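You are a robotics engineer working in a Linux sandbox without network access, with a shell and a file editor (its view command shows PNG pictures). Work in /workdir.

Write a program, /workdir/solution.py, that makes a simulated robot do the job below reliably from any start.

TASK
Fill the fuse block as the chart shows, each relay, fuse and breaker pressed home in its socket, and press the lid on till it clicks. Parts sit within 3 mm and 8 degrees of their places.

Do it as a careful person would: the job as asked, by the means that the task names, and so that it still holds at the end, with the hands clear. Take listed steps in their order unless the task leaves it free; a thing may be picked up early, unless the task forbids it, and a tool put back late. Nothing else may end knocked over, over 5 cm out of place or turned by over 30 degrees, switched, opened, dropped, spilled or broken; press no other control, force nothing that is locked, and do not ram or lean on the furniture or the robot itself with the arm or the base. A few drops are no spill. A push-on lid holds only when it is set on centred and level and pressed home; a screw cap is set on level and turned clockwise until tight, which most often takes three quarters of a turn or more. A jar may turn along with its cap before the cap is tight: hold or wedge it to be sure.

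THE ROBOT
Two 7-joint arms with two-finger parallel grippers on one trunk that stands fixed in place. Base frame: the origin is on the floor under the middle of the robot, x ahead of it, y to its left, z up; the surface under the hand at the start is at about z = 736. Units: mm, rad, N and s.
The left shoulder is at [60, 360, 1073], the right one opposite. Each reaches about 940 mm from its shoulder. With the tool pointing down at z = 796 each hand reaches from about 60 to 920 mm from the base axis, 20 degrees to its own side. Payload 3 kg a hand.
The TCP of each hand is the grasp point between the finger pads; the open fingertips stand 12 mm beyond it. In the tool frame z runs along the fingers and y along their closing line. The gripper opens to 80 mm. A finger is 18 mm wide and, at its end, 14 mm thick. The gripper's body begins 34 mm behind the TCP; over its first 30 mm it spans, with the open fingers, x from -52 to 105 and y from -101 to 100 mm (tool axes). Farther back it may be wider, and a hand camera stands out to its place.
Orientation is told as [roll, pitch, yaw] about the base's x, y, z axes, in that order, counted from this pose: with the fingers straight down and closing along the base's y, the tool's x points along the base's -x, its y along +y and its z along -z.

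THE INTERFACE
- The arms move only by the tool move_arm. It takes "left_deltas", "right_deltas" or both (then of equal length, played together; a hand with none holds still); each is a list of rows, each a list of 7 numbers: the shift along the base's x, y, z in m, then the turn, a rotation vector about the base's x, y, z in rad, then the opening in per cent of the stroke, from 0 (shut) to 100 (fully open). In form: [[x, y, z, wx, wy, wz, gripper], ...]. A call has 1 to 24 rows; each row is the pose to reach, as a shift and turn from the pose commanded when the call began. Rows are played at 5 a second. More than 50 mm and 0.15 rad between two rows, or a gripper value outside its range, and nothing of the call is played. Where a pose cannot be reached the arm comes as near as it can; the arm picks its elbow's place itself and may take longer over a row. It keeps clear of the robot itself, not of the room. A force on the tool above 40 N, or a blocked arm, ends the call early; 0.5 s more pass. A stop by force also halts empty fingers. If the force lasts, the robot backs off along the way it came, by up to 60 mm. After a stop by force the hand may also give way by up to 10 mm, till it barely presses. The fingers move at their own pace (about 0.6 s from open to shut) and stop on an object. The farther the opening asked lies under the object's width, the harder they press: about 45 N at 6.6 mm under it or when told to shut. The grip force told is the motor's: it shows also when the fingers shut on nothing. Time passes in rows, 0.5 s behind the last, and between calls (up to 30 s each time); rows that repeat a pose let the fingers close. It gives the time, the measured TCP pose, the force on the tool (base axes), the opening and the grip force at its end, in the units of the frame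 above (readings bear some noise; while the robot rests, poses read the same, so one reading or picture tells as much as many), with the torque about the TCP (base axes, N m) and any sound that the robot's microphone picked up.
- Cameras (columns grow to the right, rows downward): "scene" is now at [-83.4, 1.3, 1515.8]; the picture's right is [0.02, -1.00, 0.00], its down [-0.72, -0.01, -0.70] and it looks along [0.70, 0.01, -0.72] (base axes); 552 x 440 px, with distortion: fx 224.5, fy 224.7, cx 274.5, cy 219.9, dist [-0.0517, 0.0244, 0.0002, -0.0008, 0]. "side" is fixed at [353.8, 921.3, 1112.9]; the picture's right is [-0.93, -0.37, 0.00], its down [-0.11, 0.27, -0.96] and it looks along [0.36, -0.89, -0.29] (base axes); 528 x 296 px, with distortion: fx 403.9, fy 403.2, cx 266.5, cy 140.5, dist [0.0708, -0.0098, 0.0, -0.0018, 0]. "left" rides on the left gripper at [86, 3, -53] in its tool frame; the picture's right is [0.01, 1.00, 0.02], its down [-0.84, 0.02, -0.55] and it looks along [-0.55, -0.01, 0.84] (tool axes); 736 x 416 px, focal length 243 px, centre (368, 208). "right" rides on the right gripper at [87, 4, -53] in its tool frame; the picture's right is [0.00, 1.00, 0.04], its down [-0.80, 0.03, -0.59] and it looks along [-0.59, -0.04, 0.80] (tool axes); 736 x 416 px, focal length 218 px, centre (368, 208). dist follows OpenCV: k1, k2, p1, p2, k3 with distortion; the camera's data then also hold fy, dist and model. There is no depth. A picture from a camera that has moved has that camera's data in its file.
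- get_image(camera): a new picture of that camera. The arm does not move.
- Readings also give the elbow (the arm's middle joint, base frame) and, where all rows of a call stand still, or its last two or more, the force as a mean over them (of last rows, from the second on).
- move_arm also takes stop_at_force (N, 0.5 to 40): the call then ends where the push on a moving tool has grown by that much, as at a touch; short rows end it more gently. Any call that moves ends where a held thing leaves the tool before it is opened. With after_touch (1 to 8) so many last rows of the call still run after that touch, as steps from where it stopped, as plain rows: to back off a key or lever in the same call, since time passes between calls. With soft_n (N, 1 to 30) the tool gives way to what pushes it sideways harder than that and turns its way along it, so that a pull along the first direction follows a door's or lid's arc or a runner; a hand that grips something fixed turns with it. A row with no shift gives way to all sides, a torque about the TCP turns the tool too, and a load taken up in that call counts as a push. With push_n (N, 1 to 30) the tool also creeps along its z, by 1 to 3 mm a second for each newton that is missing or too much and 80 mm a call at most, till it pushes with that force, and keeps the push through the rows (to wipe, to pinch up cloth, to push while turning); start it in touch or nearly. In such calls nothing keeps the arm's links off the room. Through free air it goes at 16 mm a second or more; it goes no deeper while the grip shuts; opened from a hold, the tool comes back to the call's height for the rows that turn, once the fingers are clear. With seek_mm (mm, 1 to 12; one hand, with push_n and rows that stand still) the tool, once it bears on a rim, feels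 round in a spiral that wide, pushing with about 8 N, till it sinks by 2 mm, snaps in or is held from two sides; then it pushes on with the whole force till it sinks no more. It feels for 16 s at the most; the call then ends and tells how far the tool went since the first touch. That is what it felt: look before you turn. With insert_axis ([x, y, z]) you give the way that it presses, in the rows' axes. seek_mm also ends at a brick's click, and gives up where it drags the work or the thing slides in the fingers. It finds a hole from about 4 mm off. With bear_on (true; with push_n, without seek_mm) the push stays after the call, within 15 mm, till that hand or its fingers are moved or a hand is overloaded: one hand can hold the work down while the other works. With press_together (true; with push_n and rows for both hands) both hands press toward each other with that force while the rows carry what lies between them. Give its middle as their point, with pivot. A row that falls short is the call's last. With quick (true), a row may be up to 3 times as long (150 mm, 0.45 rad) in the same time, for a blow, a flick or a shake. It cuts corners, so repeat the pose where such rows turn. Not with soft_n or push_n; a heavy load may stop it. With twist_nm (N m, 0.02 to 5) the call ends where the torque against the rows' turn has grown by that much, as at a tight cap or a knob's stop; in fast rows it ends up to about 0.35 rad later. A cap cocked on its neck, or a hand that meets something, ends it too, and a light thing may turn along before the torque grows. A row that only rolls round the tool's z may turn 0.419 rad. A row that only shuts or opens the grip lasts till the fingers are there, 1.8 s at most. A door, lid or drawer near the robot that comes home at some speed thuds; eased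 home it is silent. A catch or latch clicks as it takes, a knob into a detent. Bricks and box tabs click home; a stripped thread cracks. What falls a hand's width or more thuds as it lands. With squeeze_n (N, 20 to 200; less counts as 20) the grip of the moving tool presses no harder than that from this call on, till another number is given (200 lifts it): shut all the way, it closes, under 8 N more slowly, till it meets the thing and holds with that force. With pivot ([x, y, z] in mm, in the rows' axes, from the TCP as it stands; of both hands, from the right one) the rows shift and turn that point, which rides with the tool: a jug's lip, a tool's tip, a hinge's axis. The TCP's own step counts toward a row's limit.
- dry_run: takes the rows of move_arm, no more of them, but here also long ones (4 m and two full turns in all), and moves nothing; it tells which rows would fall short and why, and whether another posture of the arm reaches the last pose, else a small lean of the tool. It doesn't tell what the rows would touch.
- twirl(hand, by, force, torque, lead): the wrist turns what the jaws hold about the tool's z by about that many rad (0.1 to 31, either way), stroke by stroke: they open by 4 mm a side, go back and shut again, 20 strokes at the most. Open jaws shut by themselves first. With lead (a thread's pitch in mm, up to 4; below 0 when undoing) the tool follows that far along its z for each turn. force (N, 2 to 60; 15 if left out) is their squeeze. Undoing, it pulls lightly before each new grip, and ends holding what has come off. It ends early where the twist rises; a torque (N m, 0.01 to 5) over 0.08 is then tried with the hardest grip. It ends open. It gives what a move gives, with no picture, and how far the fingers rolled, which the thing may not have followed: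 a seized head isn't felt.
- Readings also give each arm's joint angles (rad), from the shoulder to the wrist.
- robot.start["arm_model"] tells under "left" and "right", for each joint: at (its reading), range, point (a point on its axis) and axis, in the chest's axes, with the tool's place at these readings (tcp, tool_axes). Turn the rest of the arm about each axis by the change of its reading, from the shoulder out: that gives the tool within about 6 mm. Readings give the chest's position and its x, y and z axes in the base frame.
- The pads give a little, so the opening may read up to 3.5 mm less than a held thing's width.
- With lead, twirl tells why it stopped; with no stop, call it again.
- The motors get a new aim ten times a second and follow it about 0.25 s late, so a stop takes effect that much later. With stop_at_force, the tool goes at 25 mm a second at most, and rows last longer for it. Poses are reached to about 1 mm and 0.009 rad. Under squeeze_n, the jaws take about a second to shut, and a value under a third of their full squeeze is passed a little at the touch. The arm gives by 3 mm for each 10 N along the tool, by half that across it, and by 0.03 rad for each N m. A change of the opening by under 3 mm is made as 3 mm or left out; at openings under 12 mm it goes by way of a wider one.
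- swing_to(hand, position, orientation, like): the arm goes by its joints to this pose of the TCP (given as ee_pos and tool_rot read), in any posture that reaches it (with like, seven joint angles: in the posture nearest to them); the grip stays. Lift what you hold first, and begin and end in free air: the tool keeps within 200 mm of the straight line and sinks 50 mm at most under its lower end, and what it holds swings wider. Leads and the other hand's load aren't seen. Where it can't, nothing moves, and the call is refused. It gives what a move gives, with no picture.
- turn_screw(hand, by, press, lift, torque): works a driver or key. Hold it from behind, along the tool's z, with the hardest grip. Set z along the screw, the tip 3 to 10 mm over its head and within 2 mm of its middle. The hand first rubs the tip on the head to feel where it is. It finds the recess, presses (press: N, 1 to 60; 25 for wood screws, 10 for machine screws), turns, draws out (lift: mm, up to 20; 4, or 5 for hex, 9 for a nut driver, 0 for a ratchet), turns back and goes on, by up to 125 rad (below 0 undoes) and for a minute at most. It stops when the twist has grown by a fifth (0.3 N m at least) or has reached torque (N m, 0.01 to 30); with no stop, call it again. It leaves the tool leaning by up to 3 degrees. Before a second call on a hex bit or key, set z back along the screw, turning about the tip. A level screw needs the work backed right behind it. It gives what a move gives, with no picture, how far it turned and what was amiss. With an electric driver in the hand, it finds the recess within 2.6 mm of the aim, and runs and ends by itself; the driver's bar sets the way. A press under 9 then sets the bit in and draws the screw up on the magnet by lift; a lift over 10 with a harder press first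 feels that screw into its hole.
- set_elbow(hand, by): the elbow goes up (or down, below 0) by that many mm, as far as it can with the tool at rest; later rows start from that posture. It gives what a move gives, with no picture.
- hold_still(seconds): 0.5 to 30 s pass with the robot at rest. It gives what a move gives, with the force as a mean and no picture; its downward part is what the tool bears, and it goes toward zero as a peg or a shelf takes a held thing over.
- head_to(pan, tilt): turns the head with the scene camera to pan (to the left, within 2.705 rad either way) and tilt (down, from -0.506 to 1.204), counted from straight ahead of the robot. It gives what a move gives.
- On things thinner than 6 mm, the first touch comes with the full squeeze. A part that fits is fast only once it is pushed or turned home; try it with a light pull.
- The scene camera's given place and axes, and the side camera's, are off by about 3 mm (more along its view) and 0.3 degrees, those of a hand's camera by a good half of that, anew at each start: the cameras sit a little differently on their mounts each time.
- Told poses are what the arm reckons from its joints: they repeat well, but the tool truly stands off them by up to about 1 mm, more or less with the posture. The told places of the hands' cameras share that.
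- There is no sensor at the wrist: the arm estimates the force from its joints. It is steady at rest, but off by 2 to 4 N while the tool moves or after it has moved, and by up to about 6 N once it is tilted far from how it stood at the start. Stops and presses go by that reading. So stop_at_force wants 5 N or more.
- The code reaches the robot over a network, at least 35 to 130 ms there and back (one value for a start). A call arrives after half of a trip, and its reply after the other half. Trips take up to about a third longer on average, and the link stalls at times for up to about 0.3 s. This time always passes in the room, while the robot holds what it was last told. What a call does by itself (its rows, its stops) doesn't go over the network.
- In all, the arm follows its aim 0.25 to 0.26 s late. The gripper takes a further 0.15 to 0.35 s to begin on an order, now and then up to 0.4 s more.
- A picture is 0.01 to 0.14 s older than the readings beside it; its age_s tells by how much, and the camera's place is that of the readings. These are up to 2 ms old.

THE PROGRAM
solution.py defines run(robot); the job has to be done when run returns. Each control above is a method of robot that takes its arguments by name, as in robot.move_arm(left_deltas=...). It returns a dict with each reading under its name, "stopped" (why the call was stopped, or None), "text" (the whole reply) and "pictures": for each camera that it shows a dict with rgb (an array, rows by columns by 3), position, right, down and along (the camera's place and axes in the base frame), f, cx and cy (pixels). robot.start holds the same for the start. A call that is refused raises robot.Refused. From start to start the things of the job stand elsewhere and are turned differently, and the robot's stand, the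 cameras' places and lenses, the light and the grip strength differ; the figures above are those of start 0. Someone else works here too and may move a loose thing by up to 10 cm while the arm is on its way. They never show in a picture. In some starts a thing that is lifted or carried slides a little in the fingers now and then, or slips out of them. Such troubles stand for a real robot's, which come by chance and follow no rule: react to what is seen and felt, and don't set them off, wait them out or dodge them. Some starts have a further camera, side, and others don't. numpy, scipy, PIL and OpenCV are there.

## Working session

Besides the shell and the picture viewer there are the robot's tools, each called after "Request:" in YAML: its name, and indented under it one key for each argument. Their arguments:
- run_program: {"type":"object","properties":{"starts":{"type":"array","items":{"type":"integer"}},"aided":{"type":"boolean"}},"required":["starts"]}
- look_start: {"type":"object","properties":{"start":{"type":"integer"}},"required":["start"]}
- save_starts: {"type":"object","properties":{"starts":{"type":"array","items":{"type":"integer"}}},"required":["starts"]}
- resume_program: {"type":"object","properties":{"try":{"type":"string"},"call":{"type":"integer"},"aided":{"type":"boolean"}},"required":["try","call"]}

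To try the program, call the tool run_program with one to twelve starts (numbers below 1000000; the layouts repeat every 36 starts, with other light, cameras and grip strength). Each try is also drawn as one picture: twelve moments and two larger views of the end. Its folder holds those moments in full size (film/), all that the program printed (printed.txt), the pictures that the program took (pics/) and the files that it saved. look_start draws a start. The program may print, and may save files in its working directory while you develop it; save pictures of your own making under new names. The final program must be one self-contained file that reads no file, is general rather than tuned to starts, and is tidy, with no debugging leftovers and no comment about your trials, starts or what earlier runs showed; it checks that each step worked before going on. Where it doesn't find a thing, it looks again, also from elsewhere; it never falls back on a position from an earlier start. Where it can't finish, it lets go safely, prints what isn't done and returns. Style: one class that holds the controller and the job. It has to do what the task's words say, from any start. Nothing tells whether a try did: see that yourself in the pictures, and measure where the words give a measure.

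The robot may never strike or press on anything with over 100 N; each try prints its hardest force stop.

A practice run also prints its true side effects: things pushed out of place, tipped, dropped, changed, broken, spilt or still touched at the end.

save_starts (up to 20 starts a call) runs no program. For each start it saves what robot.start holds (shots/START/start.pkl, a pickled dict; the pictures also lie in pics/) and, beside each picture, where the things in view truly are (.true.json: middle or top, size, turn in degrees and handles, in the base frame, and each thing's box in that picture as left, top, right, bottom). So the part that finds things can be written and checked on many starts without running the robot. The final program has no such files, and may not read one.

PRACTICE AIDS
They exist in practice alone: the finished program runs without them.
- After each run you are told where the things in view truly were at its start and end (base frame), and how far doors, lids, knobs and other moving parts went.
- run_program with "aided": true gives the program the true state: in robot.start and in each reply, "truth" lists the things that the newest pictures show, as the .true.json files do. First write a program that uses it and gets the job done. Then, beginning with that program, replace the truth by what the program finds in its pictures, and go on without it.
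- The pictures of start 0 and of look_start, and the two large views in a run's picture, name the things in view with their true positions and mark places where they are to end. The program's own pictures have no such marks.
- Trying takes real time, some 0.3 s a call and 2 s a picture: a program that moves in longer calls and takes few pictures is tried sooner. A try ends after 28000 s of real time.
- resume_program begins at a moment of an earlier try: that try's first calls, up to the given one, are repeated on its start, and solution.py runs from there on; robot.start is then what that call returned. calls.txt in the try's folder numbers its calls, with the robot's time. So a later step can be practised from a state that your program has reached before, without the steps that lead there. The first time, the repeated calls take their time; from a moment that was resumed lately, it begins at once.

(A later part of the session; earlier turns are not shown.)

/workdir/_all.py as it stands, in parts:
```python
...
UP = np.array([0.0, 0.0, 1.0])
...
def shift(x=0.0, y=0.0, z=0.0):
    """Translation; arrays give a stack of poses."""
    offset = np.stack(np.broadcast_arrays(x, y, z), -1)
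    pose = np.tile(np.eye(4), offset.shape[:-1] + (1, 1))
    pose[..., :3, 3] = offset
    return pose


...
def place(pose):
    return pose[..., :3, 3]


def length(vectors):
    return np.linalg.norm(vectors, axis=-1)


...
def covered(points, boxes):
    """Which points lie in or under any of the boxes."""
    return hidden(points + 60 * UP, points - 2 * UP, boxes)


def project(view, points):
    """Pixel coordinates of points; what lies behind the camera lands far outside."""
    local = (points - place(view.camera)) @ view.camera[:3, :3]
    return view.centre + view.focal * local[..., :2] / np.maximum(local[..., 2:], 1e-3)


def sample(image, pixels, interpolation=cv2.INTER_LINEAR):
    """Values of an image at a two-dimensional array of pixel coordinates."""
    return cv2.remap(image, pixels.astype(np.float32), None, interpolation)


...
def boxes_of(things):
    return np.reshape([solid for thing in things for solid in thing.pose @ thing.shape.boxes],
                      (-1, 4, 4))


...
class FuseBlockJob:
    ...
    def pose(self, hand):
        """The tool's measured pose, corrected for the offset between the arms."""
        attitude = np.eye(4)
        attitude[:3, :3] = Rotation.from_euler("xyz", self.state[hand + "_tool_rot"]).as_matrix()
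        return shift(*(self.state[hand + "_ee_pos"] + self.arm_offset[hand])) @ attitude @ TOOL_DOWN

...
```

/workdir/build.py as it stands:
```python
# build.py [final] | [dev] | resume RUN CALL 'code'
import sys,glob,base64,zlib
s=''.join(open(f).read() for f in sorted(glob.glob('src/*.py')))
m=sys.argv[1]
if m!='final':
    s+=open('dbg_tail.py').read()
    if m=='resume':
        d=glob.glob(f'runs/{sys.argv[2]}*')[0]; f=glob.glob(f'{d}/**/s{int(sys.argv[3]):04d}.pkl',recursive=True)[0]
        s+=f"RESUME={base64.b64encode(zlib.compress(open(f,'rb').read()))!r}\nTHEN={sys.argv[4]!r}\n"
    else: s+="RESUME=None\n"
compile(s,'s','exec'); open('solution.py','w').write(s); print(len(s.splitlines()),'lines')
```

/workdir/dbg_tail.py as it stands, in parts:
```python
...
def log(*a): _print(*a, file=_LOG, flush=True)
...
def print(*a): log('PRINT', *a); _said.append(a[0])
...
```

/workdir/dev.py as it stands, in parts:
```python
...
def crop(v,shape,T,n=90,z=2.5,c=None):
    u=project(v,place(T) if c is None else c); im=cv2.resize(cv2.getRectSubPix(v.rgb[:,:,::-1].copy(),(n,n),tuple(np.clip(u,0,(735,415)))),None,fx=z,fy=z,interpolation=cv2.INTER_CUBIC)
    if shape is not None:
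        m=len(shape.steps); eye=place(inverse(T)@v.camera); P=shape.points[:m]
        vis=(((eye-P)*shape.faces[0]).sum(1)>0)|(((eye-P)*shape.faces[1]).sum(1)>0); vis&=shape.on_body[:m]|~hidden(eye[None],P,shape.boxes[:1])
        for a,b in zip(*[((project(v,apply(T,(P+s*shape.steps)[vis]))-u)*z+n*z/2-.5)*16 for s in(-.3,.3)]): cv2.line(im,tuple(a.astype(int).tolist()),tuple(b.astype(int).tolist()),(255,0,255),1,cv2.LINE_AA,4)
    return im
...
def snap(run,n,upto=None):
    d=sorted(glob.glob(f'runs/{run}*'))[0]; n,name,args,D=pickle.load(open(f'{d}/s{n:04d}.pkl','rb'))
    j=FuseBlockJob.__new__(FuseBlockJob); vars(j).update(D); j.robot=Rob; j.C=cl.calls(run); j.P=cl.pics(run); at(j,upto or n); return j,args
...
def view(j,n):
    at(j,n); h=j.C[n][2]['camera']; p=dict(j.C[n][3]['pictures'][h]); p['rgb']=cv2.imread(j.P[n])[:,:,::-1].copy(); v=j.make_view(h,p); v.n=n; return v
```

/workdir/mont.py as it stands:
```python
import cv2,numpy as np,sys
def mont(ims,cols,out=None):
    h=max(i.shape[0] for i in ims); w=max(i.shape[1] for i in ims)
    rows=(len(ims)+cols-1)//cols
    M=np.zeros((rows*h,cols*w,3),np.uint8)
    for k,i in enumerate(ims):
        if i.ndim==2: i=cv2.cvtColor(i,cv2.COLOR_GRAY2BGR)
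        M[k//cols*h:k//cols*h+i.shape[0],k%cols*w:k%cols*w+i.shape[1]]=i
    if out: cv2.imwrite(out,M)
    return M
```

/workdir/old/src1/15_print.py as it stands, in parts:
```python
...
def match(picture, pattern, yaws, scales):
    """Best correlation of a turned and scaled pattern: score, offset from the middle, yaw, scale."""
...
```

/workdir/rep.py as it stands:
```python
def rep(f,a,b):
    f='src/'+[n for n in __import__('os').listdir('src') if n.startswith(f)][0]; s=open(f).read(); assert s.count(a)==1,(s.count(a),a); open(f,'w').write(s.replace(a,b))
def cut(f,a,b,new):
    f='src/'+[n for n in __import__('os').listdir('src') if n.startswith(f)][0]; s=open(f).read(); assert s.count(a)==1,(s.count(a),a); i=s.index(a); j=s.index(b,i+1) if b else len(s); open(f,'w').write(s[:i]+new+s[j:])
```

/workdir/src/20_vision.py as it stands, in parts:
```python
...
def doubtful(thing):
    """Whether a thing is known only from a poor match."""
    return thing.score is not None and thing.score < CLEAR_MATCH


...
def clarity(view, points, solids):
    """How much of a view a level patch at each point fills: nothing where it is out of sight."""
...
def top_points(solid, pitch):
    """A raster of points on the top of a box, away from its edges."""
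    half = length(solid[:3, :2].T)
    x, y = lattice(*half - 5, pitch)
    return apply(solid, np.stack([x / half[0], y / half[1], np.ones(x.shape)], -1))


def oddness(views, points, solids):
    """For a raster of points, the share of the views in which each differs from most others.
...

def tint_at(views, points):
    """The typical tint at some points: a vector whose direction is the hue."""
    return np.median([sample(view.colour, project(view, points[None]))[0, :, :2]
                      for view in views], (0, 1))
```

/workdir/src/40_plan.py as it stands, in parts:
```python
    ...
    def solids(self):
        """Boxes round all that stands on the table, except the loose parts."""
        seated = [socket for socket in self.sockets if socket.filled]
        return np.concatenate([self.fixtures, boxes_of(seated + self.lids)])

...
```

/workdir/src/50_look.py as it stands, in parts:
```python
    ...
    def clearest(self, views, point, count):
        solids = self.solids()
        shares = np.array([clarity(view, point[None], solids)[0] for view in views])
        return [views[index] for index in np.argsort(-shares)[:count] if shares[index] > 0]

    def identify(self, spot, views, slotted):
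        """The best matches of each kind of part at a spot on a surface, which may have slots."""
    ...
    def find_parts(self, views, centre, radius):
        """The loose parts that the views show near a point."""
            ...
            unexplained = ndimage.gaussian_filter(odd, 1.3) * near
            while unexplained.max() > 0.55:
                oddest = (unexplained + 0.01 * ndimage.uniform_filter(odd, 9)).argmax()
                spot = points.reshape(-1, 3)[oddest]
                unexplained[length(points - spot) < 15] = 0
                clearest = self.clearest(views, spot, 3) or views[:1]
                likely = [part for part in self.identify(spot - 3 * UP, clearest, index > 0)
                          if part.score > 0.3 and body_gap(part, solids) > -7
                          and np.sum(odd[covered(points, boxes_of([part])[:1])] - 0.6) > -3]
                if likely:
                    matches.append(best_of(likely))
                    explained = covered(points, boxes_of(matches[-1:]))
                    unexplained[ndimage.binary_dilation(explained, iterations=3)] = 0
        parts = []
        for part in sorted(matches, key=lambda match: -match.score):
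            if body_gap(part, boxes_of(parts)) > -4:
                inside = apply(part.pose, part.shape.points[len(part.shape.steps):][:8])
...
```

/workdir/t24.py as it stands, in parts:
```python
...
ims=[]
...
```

```bash
cd /workdir && ls runs/049_start2492/s0*.pkl | sed 's/.*\/s//;s/.pkl//' | tr '\n' ' '; cat > t56.py <<'EOF'
from dev import *
run='049_start2492'
S=sorted(glob.glob(f'runs/{run}/s0*.pkl')); n=[int(s[-8:-4]) for s in S if int(s[-8:-4])>=77][0]
j,_=snap(run,n)
P=np.array([756.5,-215,735.2]); ims=[]
pts=top_points(j.surfaces[0],3)+3*UP; near=length(pts-P)<20
for lo,hi in((0,70),(919,940)):
    V=[view(j,k) for k in sorted(j.P) if lo<=k<=hi and j.C[k][1]=='get_image']
    odd=ndimage.gaussian_filter(oddness(V,pts,j.solids()),1.3); print('odd',odd[near].max())
    for v in j.clearest(V,P,4):
        w=clarity(v,pts,j.solids()); c=sample(v.colour,project(v,pts)); u=np.median(c[w>0],0); f=np.median(c[length(pts-P)<8],0)
        print(v.n,v.hand,'w',clarity(v,P[None],j.solids())[0].round(2),'wood',u,'fuse',f,'odd',oddness([v],pts,j.solids())[length(pts-P)<8].mean().round(2), v.rgb[tuple(project(v,P+(0,8,3))[::-1].astype(int))])
        ims.append(crop(v,None,shift(*P),n=110,z=2.2))
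cv2.imwrite('v/y.png',np.vstack([np.hstack(ims[:4]),np.hstack(ims[4:8])]))
EOF
python t56.py
```

```text
0000 0043 0048 0069 0077 0088 0107 0145 0168 0200 0212 0225 0243 0273 0284 0302 0338 0348 0385 0403 0440 0472 0490 0533 0549 0567 0603 0638 0670 0688 0725 0762 0774 0792 0828 0832 0837 0842 0846 0851 0856 0860 0864 0869 0874 0879 0887 0892 0903 0919 0940 0958 0995 odd 0.7845372530967258
69 right w 0.72 wood [0.39 0.43 0.07] fuse [0.48 0.6  0.12] odd 0.94 [195 158  23]
67 right w 0.64 wood [0.38 0.42 0.09] fuse [0.55 0.68 0.12] odd 0.93 [213 170   4]
65 right w 0.51 wood [0.39 0.43 0.09] fuse [0.49 0.64 0.13] odd 0.91 [215 177  19]
4 left w 0.41 wood [0.4  0.43 0.08] fuse [0.38 0.47 0.16] odd 0.0 [205 159  54]
odd 0.9313999927978309
940 right w 0.55 wood [0.39 0.43 0.05] fuse [0.46 0.58 0.11] odd 0.92 [179 148  26]
938 right w 0.5 wood [0.38 0.43 0.07] fuse [0.55 0.67 0.1 ] odd 0.91 [186 145   2]
936 right w 0.42 wood [0.39 0.43 0.08] fuse [0.51 0.66 0.11] odd 0.89 [202 164  12]
929 left w 0.18 wood [0.4  0.43 0.07] fuse [0.42 0.52 0.13] odd 0.39 [188 143  42]
```

View /workdir/v/y.png

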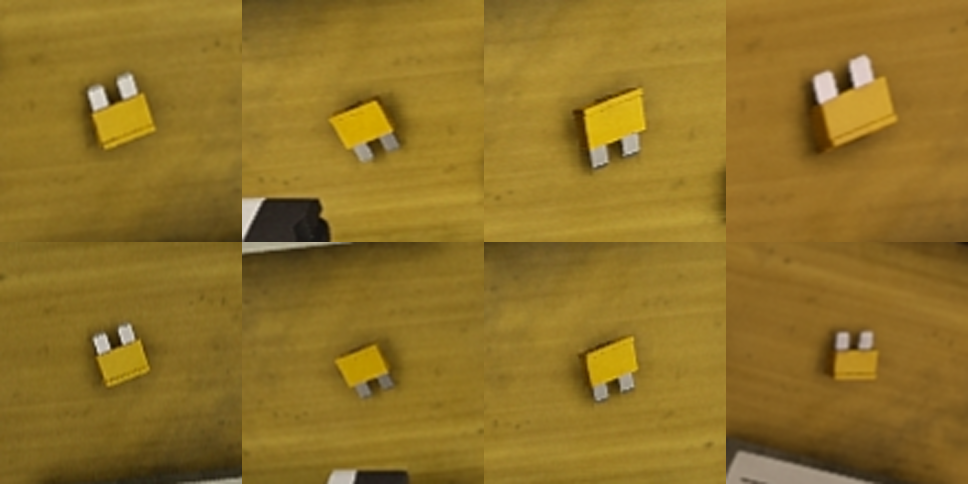

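```bash
cd /workdir && cat > t57.py <<'EOF'
from dev import *
run='049_start2492'
j,_=snap(run,77)
P=np.array([756.5,-215,735.2])
V=[view(j,k) for k in sorted(j.P) if k<=70 and j.C[k][1]=='get_image']
V=V[1:20:2]+V[22:]
print([v.n for v in V])
pts=top_points(j.surfaces[0],3)+3*UP; solids=j.solids()
odd=oddness(V,pts,solids); un=ndimage.gaussian_filter(odd,1.3)*(length(pts-P)<40)
while un.max()>0.55:
    spot=pts.reshape(-1,3)[(un+0.01*ndimage.uniform_filter(odd,9)).argmax()]; un[length(pts-spot)<15]=0
    for p in j.identify(spot-3*UP,j.clearest(V,spot,3),False):
        b=odd[covered(pts,boxes_of([p])[:1])]; a=odd[covered(pts,boxes_of([p]))]
        print(spot,p.shape.name,place(p.pose),round(p.score,2),'body',b.mean().round(2),(b-.6).sum().round(1),'all',(a-.6).sum().round(1))
EOF
python t57.py
```

```text
[6, 10, 14, 18, 22, 27, 31, 35, 39, 43, 50, 52, 54, 56, 58, 61, 63, 65, 67, 69]
[ 774.07 -207.67  734.5 ] small relay [ 776.39 -210.5   742.47] -0.02 body 0.56 -1.6 all -1.6
[ 774.07 -207.67  734.5 ] fuse [ 756.37 -215.45  735.15] 0.56 body 0.54 -3.7 all 2.4
[ 774.07 -207.67  734.5 ] breaker [ 762.33 -215.23  736.62] 0.08 body 0.6 -0.1 all -8.1
[ 773.34 -222.94  734.5 ] small relay [ 776.17 -210.39  742.47] -0.02 body 0.57 -1.0 all -1.0
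[ 773.34 -222.94  734.5 ] fuse [ 756.36 -215.44  735.15] 0.56 body 0.54 -3.7 all 2.4
[ 773.34 -222.94  734.5 ] breaker [ 762.35 -215.2   736.62] 0.08 body 0.6 -0.1 all -8.1
[ 756.61 -203.3   734.5 ] fuse [ 756.39 -215.33  735.15] 0.56 body 0.55 -3.3 all 2.5
```

```bash
cd /workdir && python - <<'EOF'
from rep import *
rep('50','''                          and np.sum(odd[covered(points, boxes_of([part])[:1])] - 0.6) > -3]''','''                          and stands_out(part, points, odd)]''')
rep('20','''def tint_at(views, points):''','''def stands_out(part, points, odd):
    """Whether a match differs enough from its surface; the better the match, the less will do."""
    needed = min(0.6, 2.6 - 4 * part.score)
    return np.sum(odd[covered(points, boxes_of([part])[:1])] - needed) > -3


def tint_at(views, points):''')
EOF
awk 'length>100' src/*.py
cat > t58.py <<'EOF'
from dev import *
import re,_all
new=_all.stands_out; extra=[]
def spy(part,points,odd):
    b=odd[covered(points,boxes_of([part])[:1])]; r=new(part,points,odd)
    if r and not np.sum(b-.6)>-3: extra.append((part,b.mean()))
    return r
_all.stands_out=spy
for run in sys.argv[1:]:
    S=[int(s[-8:-4]) for s in sorted(glob.glob(f'runs/{run}/s[0-9]*.pkl'))]; N=0
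    for l in open(f'runs/{run}/log.txt'):
        m=re.match(r' *\d+ #(\d+) +inspect \[(.*?)\] (\d+) (\d+) ->',l)
        if not m: continue
        n=int(m[1]); j,_=snap(run,max(s for s in S if s<n)); V=[view(j,k) for k in [k for k in sorted(j.P) if k<=n and j.C[k][1]=='get_image'][-2:]]
        extra.clear(); F=j.find_parts(V,np.array(m[2].split(),float),int(m[4])); N+=1
        for p,o in extra:
            if any(p is q for q in F): print(run,n,p.shape.name,place(p.pose),p.pose[:3,2],round(p.score,2),o.round(2),flush=True)
    print(run,N,'inspections',flush=True)
EOF
R=$(ls -d runs/02[5-8]_* | while read d; do [ -f $d/log.txt ] && [ $(ls $d/s0*.pkl 2>/dev/null | wc -l) -gt 15 ] && basename $d; done); echo $R
A=$(echo "$R" | awk 'NR%2==0' | tail -8); B=$(echo "$R" | awk 'NR%2==1' | tail -8)
python -c "import dev"; (timeout 560 python t58.py 049_start2492 $A > /tmp/a.txt 2>&1 & timeout 560 python t58.py 049_start2348 $B > /tmp/b.txt 2>&1; wait); cat /tmp/a.txt /tmp/b.txt | cut -c1-200
```

```text
025_start14 025_start21 025_start22 025_start24 025_start25 025_start29 025_start35 025_start9 026_start11 026_start12 026_start13 026_start15 026_start17 026_start18 026_start20 026_start26 027_start25 027_start27 027_start28 027_start3 027_start31 027_start32 027_start35 028_start40 028_start44 028_start61 028_start63 028_start66 028_start68 028_start71
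049_start2492 837 fuse [737.06 131.52 754.36] [0. 0. 1.] 0.58 0.44
049_start2492 47 inspections
026_start26 462 small relay [859.62  11.46 743.03] [-0.87  0.5   0.  ] 0.75 0.36
026_start26 809 breaker [ 660.08 -230.2   791.36] [0. 0. 1.] 0.6 0.42
026_start26 872 small relay [ 676.06 -225.79  790.61] [0. 0. 1.] 0.66 0.03
026_start26 1733 small relay [ 639.39 -243.14  785.45] [-0.23 -0.97  0.  ] 0.63 0.41
049_start2348 29 inspections
026_start20 749 fuse [ 664.78 -166.49  795.75] [0. 0. 1.] 0.66 0.0
026_start20 753 fuse [ 663.48 -166.61  795.75] [0. 0. 1.] 0.61 0.4
026_start20 50 inspections
027_start25 64 inspections
027_start28 73 large relay [454.94  12.6  761.97] [-0.9  -0.44  0.  ] 0.55 0.42
027_start28 55 inspections
```

```bash
cd /workdir && python - <<'EOF'
from rep import *
cut('20','def stands_out(','def tint_at(','''def stands_out(part, points, odd):
    """Whether a match differs from its surface: by its body or, if it is clear, by its pins."""
    body, pins = (np.sum(odd[covered(points, boxes)] - 0.6)
                  for boxes in np.split(boxes_of([part]), [1]))
    return body > -3 or pins > 3 and not doubtful(part)


''')
EOF
awk 'length>100' src/*.py
cat > t59.py <<'EOF'
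from dev import *
run='049_start2492'
j,_=snap(run,77)
P=np.array([756.5,-215,735.2])
V=[view(j,k) for k in sorted(j.P) if k<=70 and j.C[k][1]=='get_image']
S=V[1:20:2]+V[22:]
print('survey',[(p.shape.name,place(p.pose),round(p.score,2)) for p in j.find_parts(S,P,50)])
L=j.clearest([v for v in S if v.hand=='left'],P,3); print([v.n for v in L])
print('left only',[(p.shape.name,place(p.pose),round(p.score,2)) for p in j.find_parts(L[:2],P,50)])
EOF
python t59.py
(timeout 500 python t58.py 049_start2492 026_start20 028_start61 028_start66 > /tmp/a.txt 2>&1 & timeout 500 python t58.py 027_start28 026_start26 > /tmp/b.txt 2>&1; wait); cat /tmp/a.txt /tmp/b.txt | cut -c1-200
```

```text
survey [('fuse', array([ 756.37, -215.45,  735.15]), np.float64(0.56))]
[6, 18, 10]
left only [('fuse', array([ 757.9 , -217.35,  735.15]), np.float64(0.66))]
049_start2492 47 inspections
026_start20 50 inspections
028_start61 32 inspections
028_start66 42 inspections
027_start28 55 inspections
```

```bash
cd /workdir && python build.py dev && timeout 500 python smoke.py 020_start6 200 | tail -1; grep "Traceback\|Error" /tmp/smoke/log.txt | head -3; python build.py final; rm -rf old/src9; cp -r src old/src9; python -m pyflakes solution.py 2>&1 | head; grep -n "open(\|pickle\|imwrite\|truth" solution.py
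```

```text
1794 lines
2 setbacks; Not in place:
1684 lines
python3.13: No module named pyflakes
```

Request:
run_program:
  starts: [2528,2569,2610,2654,2673,2710,2747]

```text
start 2528: the program ran to its end; ended at 1970 s after 1038 calls; force stops 0; side effects: none; picture: runs/050_start2528/film.png
truly, at the start (base frame, mm): large relay middle [650.0, 102.0, 747.0], turned -132.0 degrees; large relay middle [886.0, 144.0, 747.0], turned -78.0 degrees; large relay middle [566.0, 355.0, 747.0], turned -174.0 degrees; small relay middle [664.0, 176.0, 741.0], turned -116.0 degrees; small relay middle [802.0, 414.0, 741.0], turned -23.0 degrees; small relay middle [806.0, 141.0, 741.0], turned 35.0 degrees; small relay middle [834.0, 224.0, 741.0], turned 89.0 degrees; red fuse middle [747.0, -113.0, 737.0], turned 46.0 degrees; green fuse middle [594.0, -48.0, 737.0], turned 99.0 degrees; blue fuse middle [516.0, -117.0, 737.0], turned 153.0 degrees; circuit breaker middle [818.0, -143.0, 739.0], turned 169.0 degrees; yellow fuse middle [763.0, -214.0, 737.0], turned -88.0 degrees; orange fuse middle [579.0, -98.0, 737.0], turned -6.0 degrees; green fuse middle [520.0, -185.0, 737.0], turned -118.0 degrees; circuit breaker middle [890.0, 84.0, 739.0], turned 162.0 degrees; fuse block lid middle [911.0, -298.0, 760.0], turned -109.0 degrees
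truly, at the end (base frame, mm): large relay middle [754.0, 94.0, 781.0], turned -104.0 degrees; large relay middle [796.0, 84.0, 782.0], turned -104.0 degrees; large relay middle [713.0, 105.0, 782.0], turned -104.0 degrees; small relay middle [758.0, 45.0, 782.0], turned 76.0 degrees; small relay middle [728.0, 53.0, 782.0], turned 76.0 degrees; small relay middle [700.0, 60.0, 782.0], turned 76.0 degrees; small relay middle [787.0, 38.0, 782.0], turned 76.0 degrees; red fuse middle [774.0, -13.0, 778.0], turned 76.0 degrees; green fuse middle [744.0, -6.0, 778.0], turned 76.0 degrees; blue fuse middle [715.0, 2.0, 779.0], turned 76.0 degrees; circuit breaker middle [686.0, 9.0, 781.0], turned 76.0 degrees; yellow fuse middle [762.0, -58.0, 779.0], turned 76.0 degrees; orange fuse middle [733.0, -50.0, 778.0], turned 76.0 degrees; green fuse middle [704.0, -43.0, 778.0], turned 76.0 degrees; circuit breaker middle [675.0, -36.0, 781.0], turned 76.0 degrees; fuse block lid middle [737.0, 25.0, 793.0], turned -104.0 degrees
Setback: the small relay slipped out of the left hand.
Setback: the fuse slipped out of the left hand.
Setback: the fuse slipped out of the right hand.
Setback: the fuse slipped out of the left hand.
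The block is filled and its lid is on.

start 2569: the program ran to its end; ended at 1513 s after 789 calls; force stops 0; side effects: none; picture: runs/050_start2569/film.png
truly, at the start (base frame, mm): large relay middle [824.0, 144.0, 749.0], turned 144.0 degrees; large relay middle [709.0, 365.0, 749.0], turned -19.0 degrees; large relay middle [734.0, 82.0, 749.0], turned -174.0 degrees; small relay middle [800.0, -24.0, 742.0], turned -32.0 degrees; small relay middle [527.0, 192.0, 742.0], turned 167.0 degrees; small relay middle [804.0, 281.0, 742.0], turned -117.0 degrees; small relay middle [809.0, 79.0, 742.0], turned 163.0 degrees; red fuse middle [842.0, -159.0, 738.0], turned -20.0 degrees; green fuse middle [466.0, -137.0, 738.0], turned 80.0 degrees; blue fuse middle [520.0, -419.0, 738.0], turned -94.0 degrees; circuit breaker middle [864.0, -23.0, 740.0], turned 24.0 degrees; yellow fuse middle [478.0, -49.0, 738.0], turned 174.0 degrees; orange fuse middle [490.0, -227.0, 738.0], turned -109.0 degrees; green fuse middle [563.0, 48.0, 738.0], turned 120.0 degrees; circuit breaker middle [676.0, -380.0, 740.0], turned 68.0 degrees; fuse block lid middle [848.0, -445.0, 763.0], turned -145.0 degrees
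truly, at the end (base frame, mm): large relay middle [704.0, 18.0, 786.0], turned 82.0 degrees; large relay middle [658.0, 24.0, 785.0], turned 82.0 degrees; large relay middle [749.0, 12.0, 785.0], turned 82.0 degrees; small relay middle [745.0, -38.0, 786.0], turned 82.0 degrees; small relay middle [713.0, -34.0, 786.0], turned 82.0 degrees; small relay middle [681.0, -29.0, 786.0], turned 82.0 degrees; small relay middle [649.0, -25.0, 786.0], turned 82.0 degrees; red fuse middle [737.0, -94.0, 783.0], turned 82.0 degrees; green fuse middle [666.0, -135.0, 783.0], turned 82.0 degrees; blue fuse middle [673.0, -85.0, 783.0], turned 82.0 degrees; circuit breaker middle [641.0, -81.0, 786.0], turned 82.0 degrees; yellow fuse middle [730.0, -143.0, 783.0], turned 82.0 degrees; orange fuse middle [698.0, -139.0, 783.0], turned 82.0 degrees; green fuse middle [705.0, -89.0, 783.0], turned 82.0 degrees; circuit breaker middle [634.0, -130.0, 786.0], turned 82.0 degrees; fuse block lid middle [693.0, -58.0, 798.0], turned -98.0 degrees
The block is filled and its lid is on.

start 2610: the program ran to its end; ended at 1822 s after 945 calls; force stops 0; side effects: none; picture: runs/050_start2610/film.png
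truly, at the start (base frame, mm): large relay middle [858.0, 128.0, 753.0], turned -152.0 degrees; large relay middle [811.0, -60.0, 753.0], turned 119.0 degrees; large relay middle [858.0, 15.0, 753.0], turned 172.0 degrees; small relay middle [655.0, 373.0, 746.0], turned 170.0 degrees; small relay middle [812.0, 274.0, 746.0], turned -161.0 degrees; small relay middle [478.0, 66.0, 746.0], turned -135.0 degrees; small relay middle [786.0, 103.0, 746.0], turned -109.0 degrees; red fuse middle [570.0, -403.0, 742.0], turned 6.0 degrees; green fuse middle [394.0, -115.0, 742.0], turned 94.0 degrees; blue fuse middle [749.0, -148.0, 742.0], turned -21.0 degrees; circuit breaker middle [650.0, -280.0, 744.0], turned -5.0 degrees; yellow fuse middle [812.0, -134.0, 742.0], turned 6.0 degrees; orange fuse middle [807.0, -193.0, 742.0], turned -34.0 degrees; green fuse middle [688.0, -217.0, 742.0], turned 4.0 degrees; circuit breaker middle [590.0, -139.0, 744.0], turned 168.0 degrees; fuse block lid middle [770.0, -408.0, 767.0], turned -169.0 degrees
truly, at the end (base frame, mm): large relay middle [692.0, 51.0, 789.0], turned 79.0 degrees; large relay middle [648.0, 60.0, 789.0], turned -101.0 degrees; large relay middle [737.0, 43.0, 790.0], turned 79.0 degrees; small relay middle [636.0, 12.0, 790.0], turned 79.0 degrees; small relay middle [699.0, 0.0, 790.0], turned 79.0 degrees; small relay middle [668.0, 6.0, 790.0], turned 79.0 degrees; small relay middle [731.0, -6.0, 790.0], turned 79.0 degrees; red fuse middle [720.0, -61.0, 787.0], turned 79.0 degrees; green fuse middle [688.0, -55.0, 787.0], turned 79.0 degrees; blue fuse middle [657.0, -49.0, 787.0], turned 79.0 degrees; circuit breaker middle [626.0, -43.0, 790.0], turned 79.0 degrees; yellow fuse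 middle [711.0, -109.0, 787.0], turned 79.0 degrees; orange fuse middle [679.0, -103.0, 787.0], turned 79.0 degrees; green fuse middle [648.0, -98.0, 787.0], turned 79.0 degrees; circuit breaker middle [616.0, -92.0, 790.0], turned 79.0 degrees; fuse block lid middle [678.0, -24.0, 802.0], turned -101.0 degrees
The block is filled and its lid is on.

start 2654: the program ran to its end; ended at 1789 s after 962 calls; force stops 0; side effects: none; picture: runs/050_start2654/film.png
truly, at the start (base frame, mm): large relay middle [860.0, -62.0, 750.0], turned 160.0 degrees; large relay middle [486.0, -123.0, 750.0], turned 29.0 degrees; large relay middle [614.0, 151.0, 750.0], turned 106.0 degrees; small relay middle [619.0, 221.0, 744.0], turned -39.0 degrees; small relay middle [559.0, -16.0, 744.0], turned -175.0 degrees; small relay middle [801.0, -42.0, 744.0], turned -76.0 degrees; small relay middle [864.0, 10.0, 744.0], turned -118.0 degrees; red fuse middle [475.0, -301.0, 740.0], turned -92.0 degrees; green fuse middle [419.0, -393.0, 740.0], turned 128.0 degrees; blue fuse middle [512.0, -230.0, 740.0], turned -59.0 degrees; circuit breaker middle [798.0, -366.0, 741.0], turned 156.0 degrees; yellow fuse middle [386.0, -227.0, 740.0], turned 24.0 degrees; orange fuse middle [576.0, -268.0, 740.0], turned -137.0 degrees; green fuse middle [791.0, -226.0, 740.0], turned 135.0 degrees; circuit breaker middle [443.0, -178.0, 741.0], turned 96.0 degrees; fuse block lid middle [730.0, -495.0, 764.0], turned -15.0 degrees
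truly, at the end (base frame, mm): large relay middle [733.0, -95.0, 786.0], turned 78.0 degrees; large relay middle [689.0, -85.0, 786.0], turned 78.0 degrees; large relay middle [646.0, -76.0, 786.0], turned 78.0 degrees; small relay middle [663.0, -129.0, 786.0], turned 78.0 degrees; small relay middle [633.0, -123.0, 787.0], turned 78.0 degrees; small relay middle [725.0, -143.0, 786.0], turned 78.0 degrees; small relay middle [695.0, -136.0, 786.0], turned 78.0 degrees; red fuse middle [713.0, -196.0, 783.0], turned 78.0 degrees; green fuse middle [641.0, -230.0, 784.0], turned 78.0 degrees; blue fuse middle [652.0, -183.0, 783.0], turned 78.0 degrees; circuit breaker middle [611.0, -223.0, 786.0], turned 77.0 degrees; yellow fuse middle [702.0, -244.0, 783.0], turned 78.0 degrees; orange fuse middle [672.0, -237.0, 784.0], turned 78.0 degrees; green fuse middle [682.0, -189.0, 783.0], turned 78.0 degrees; circuit breaker middle [621.0, -176.0, 786.0], turned 78.0 degrees; fuse block lid middle [673.0, -159.0, 798.0], turned 78.0 degrees
Setback: the small relay slipped out of the right hand.
Setback: the small relay slipped out of the right hand.
Setback: the left hand did not get the large relay from the other.
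Setback: the large relay slipped out of the right hand.
Setback: the large relay slipped out of the right hand.
Setback: the fuse slipped out of the right hand.
The block is filled and its lid is on.

start 2673: the program ran to its end; ended at 1478 s after 750 calls; force stops 0; side effects: none; picture: runs/050_start2673/film.png
truly, at the start (base frame, mm): large relay middle [471.0, 304.0, 755.0], turned -117.0 degrees; large relay middle [753.0, 244.0, 755.0], turned 141.0 degrees; large relay middle [613.0, 240.0, 755.0], turned -87.0 degrees; small relay middle [556.0, 405.0, 749.0], turned -88.0 degrees; small relay middle [516.0, 162.0, 749.0], turned -44.0 degrees; small relay middle [817.0, 170.0, 749.0], turned -45.0 degrees; small relay middle [659.0, 269.0, 749.0], turned -92.0 degrees; red fuse middle [579.0, 179.0, 745.0], turned -29.0 degrees; green fuse middle [805.0, 38.0, 745.0], turned 90.0 degrees; blue fuse middle [594.0, -269.0, 745.0], turned -42.0 degrees; circuit breaker middle [592.0, 3.0, 747.0], turned -29.0 degrees; yellow fuse middle [430.0, 93.0, 745.0], turned 76.0 degrees; orange fuse middle [494.0, -39.0, 745.0], turned -35.0 degrees; green fuse middle [471.0, 27.0, 745.0], turned 47.0 degrees; circuit breaker middle [499.0, 88.0, 747.0], turned 69.0 degrees; fuse block lid middle [854.0, -169.0, 768.0], turned -172.0 degrees
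truly, at the end (base frame, mm): large relay middle [636.0, 182.0, 788.0], turned 88.0 degrees; large relay middle [718.0, 180.0, 787.0], turned -92.0 degrees; large relay middle [677.0, 181.0, 787.0], turned -92.0 degrees; small relay middle [632.0, 138.0, 788.0], turned 88.0 degrees; small relay middle [662.0, 137.0, 788.0], turned 88.0 degrees; small relay middle [690.0, 136.0, 789.0], turned 88.0 degrees; small relay middle [719.0, 135.0, 788.0], turned 88.0 degrees; red fuse middle [718.0, 84.0, 785.0], turned 88.0 degrees; green fuse middle [689.0, 85.0, 785.0], turned 88.0 degrees; blue fuse middle [660.0, 86.0, 785.0], turned 88.0 degrees; circuit breaker middle [631.0, 87.0, 788.0], turned 88.0 degrees; yellow fuse middle [716.0, 39.0, 785.0], turned 88.0 degrees; orange fuse middle [687.0, 40.0, 785.0], turned 88.0 degrees; green fuse middle [659.0, 42.0, 786.0], turned 88.0 degrees; circuit breaker middle [630.0, 42.0, 788.0], turned 89.0 degrees; fuse block lid middle [675.0, 112.0, 799.0], turned -92.0 degrees
The block is filled and its lid is on.

start 2710: the program ran to its end; ended at 1939 s after 1031 calls; force stops 0; side effects: none; picture: runs/050_start2710/film.png
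truly, at the start (base frame, mm): large relay middle [728.0, 464.0, 750.0], turned -150.0 degrees; large relay middle [503.0, 378.0, 750.0], turned -156.0 degrees; large relay middle [858.0, 304.0, 750.0], turned -74.0 degrees; small relay middle [451.0, 468.0, 743.0], turned 77.0 degrees; small relay middle [440.0, 575.0, 743.0], turned 162.0 degrees; small relay middle [788.0, 144.0, 743.0], turned -73.0 degrees; small relay middle [763.0, 644.0, 743.0], turned 177.0 degrees; red fuse middle [598.0, 47.0, 739.0], turned -4.0 degrees; green fuse middle [873.0, 191.0, 739.0], turned 135.0 degrees; blue fuse middle [520.0, 180.0, 739.0], turned -145.0 degrees; circuit breaker middle [760.0, -108.0, 741.0], turned -69.0 degrees; yellow fuse middle [691.0, 150.0, 743.0], turned -93.0 degrees; orange fuse middle [756.0, 57.0, 739.0], turned -87.0 degrees; green fuse middle [574.0, 191.0, 739.0], turned -154.0 degrees; circuit breaker middle [601.0, 103.0, 741.0], turned 2.0 degrees; fuse block lid middle [891.0, -23.0, 764.0], turned 88.0 degrees
truly, at the end (base frame, mm): large relay middle [715.0, 367.0, 786.0], turned -78.0 degrees; large relay middle [626.0, 348.0, 786.0], turned -78.0 degrees; large relay middle [670.0, 357.0, 787.0], turned -78.0 degrees; small relay middle [696.0, 312.0, 787.0], turned 102.0 degrees; small relay middle [665.0, 306.0, 787.0], turned -78.0 degrees; small relay middle [634.0, 300.0, 788.0], turned 102.0 degrees; small relay middle [727.0, 319.0, 788.0], turned 101.0 degrees; red fuse middle [738.0, 264.0, 783.0], turned 102.0 degrees; green fuse middle [686.0, 203.0, 783.0], turned 102.0 degrees; blue fuse middle [676.0, 251.0, 784.0], turned 102.0 degrees; circuit breaker middle [654.0, 197.0, 787.0], turned 102.0 degrees;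 yellow fuse middle [748.0, 216.0, 783.0], turned 102.0 degrees; orange fuse middle [717.0, 210.0, 783.0], turned -78.0 degrees; green fuse middle [707.0, 258.0, 783.0], turned 102.0 degrees; circuit breaker middle [644.0, 245.0, 787.0], turned 102.0 degrees; fuse block lid middle [686.0, 283.0, 798.0], turned 102.0 degrees
Setback: the small relay slipped out of the left hand.
Setback: the left hand did not get the small relay from the other.
Setback: the breaker slipped out of the right hand.
Setback: the breaker slipped out of the right hand.
Setback: the breaker slipped out of the left hand.
The block is filled and its lid is on.

start 2747: the program ran to its end; ended at 1432 s after 771 calls; force stops 0; side effects: none; picture: runs/050_start2747/film.png
truly, at the start (base frame, mm): large relay middle [744.0, 60.0, 758.0], turned -160.0 degrees; large relay middle [447.0, 139.0, 758.0], turned 73.0 degrees; large relay middle [640.0, 250.0, 758.0], turned -6.0 degrees; small relay middle [409.0, 352.0, 752.0], turned 34.0 degrees; small relay middle [703.0, 160.0, 752.0], turned 22.0 degrees; small relay middle [571.0, 427.0, 752.0], turned -95.0 degrees; small relay middle [501.0, -105.0, 752.0], turned 82.0 degrees; red fuse middle [752.0, -14.0, 748.0], turned 127.0 degrees; green fuse middle [662.0, -255.0, 748.0], turned 83.0 degrees; blue fuse middle [509.0, -158.0, 748.0], turned 94.0 degrees; circuit breaker middle [496.0, -327.0, 750.0], turned -137.0 degrees; yellow fuse middle [495.0, 54.0, 748.0], turned 72.0 degrees; orange fuse middle [791.0, -108.0, 748.0], turned -177.0 degrees; green fuse middle [655.0, -122.0, 748.0], turned -39.0 degrees; circuit breaker middle [719.0, -123.0, 750.0], turned 108.0 degrees; fuse block lid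 middle [751.0, -302.0, 773.0], turned -96.0 degrees
truly, at the end (base frame, mm): large relay middle [649.0, 93.0, 795.0], turned -87.0 degrees; large relay middle [605.0, 91.0, 794.0], turned 93.0 degrees; large relay middle [560.0, 89.0, 795.0], turned -87.0 degrees; small relay middle [591.0, 42.0, 794.0], turned 93.0 degrees; small relay middle [654.0, 45.0, 795.0], turned 93.0 degrees; small relay middle [560.0, 40.0, 796.0], turned 93.0 degrees; small relay middle [623.0, 43.0, 795.0], turned 93.0 degrees; red fuse middle [657.0, -11.0, 792.0], turned 93.0 degrees; green fuse middle [626.0, -12.0, 792.0], turned -87.0 degrees; blue fuse middle [594.0, -13.0, 791.0], turned 93.0 degrees; circuit breaker middle [565.0, -64.0, 795.0], turned 93.0 degrees; yellow fuse middle [659.0, -59.0, 792.0], turned 93.0 degrees; orange fuse middle [628.0, -61.0, 791.0], turned 93.0 degrees; green fuse middle [596.0, -62.0, 792.0], turned 93.0 degrees; circuit breaker middle [563.0, -15.0, 795.0], turned 93.0 degrees; fuse block lid middle [608.0, 16.0, 806.0], turned -87.0 degrees
The block is filled and its lid is on.
```

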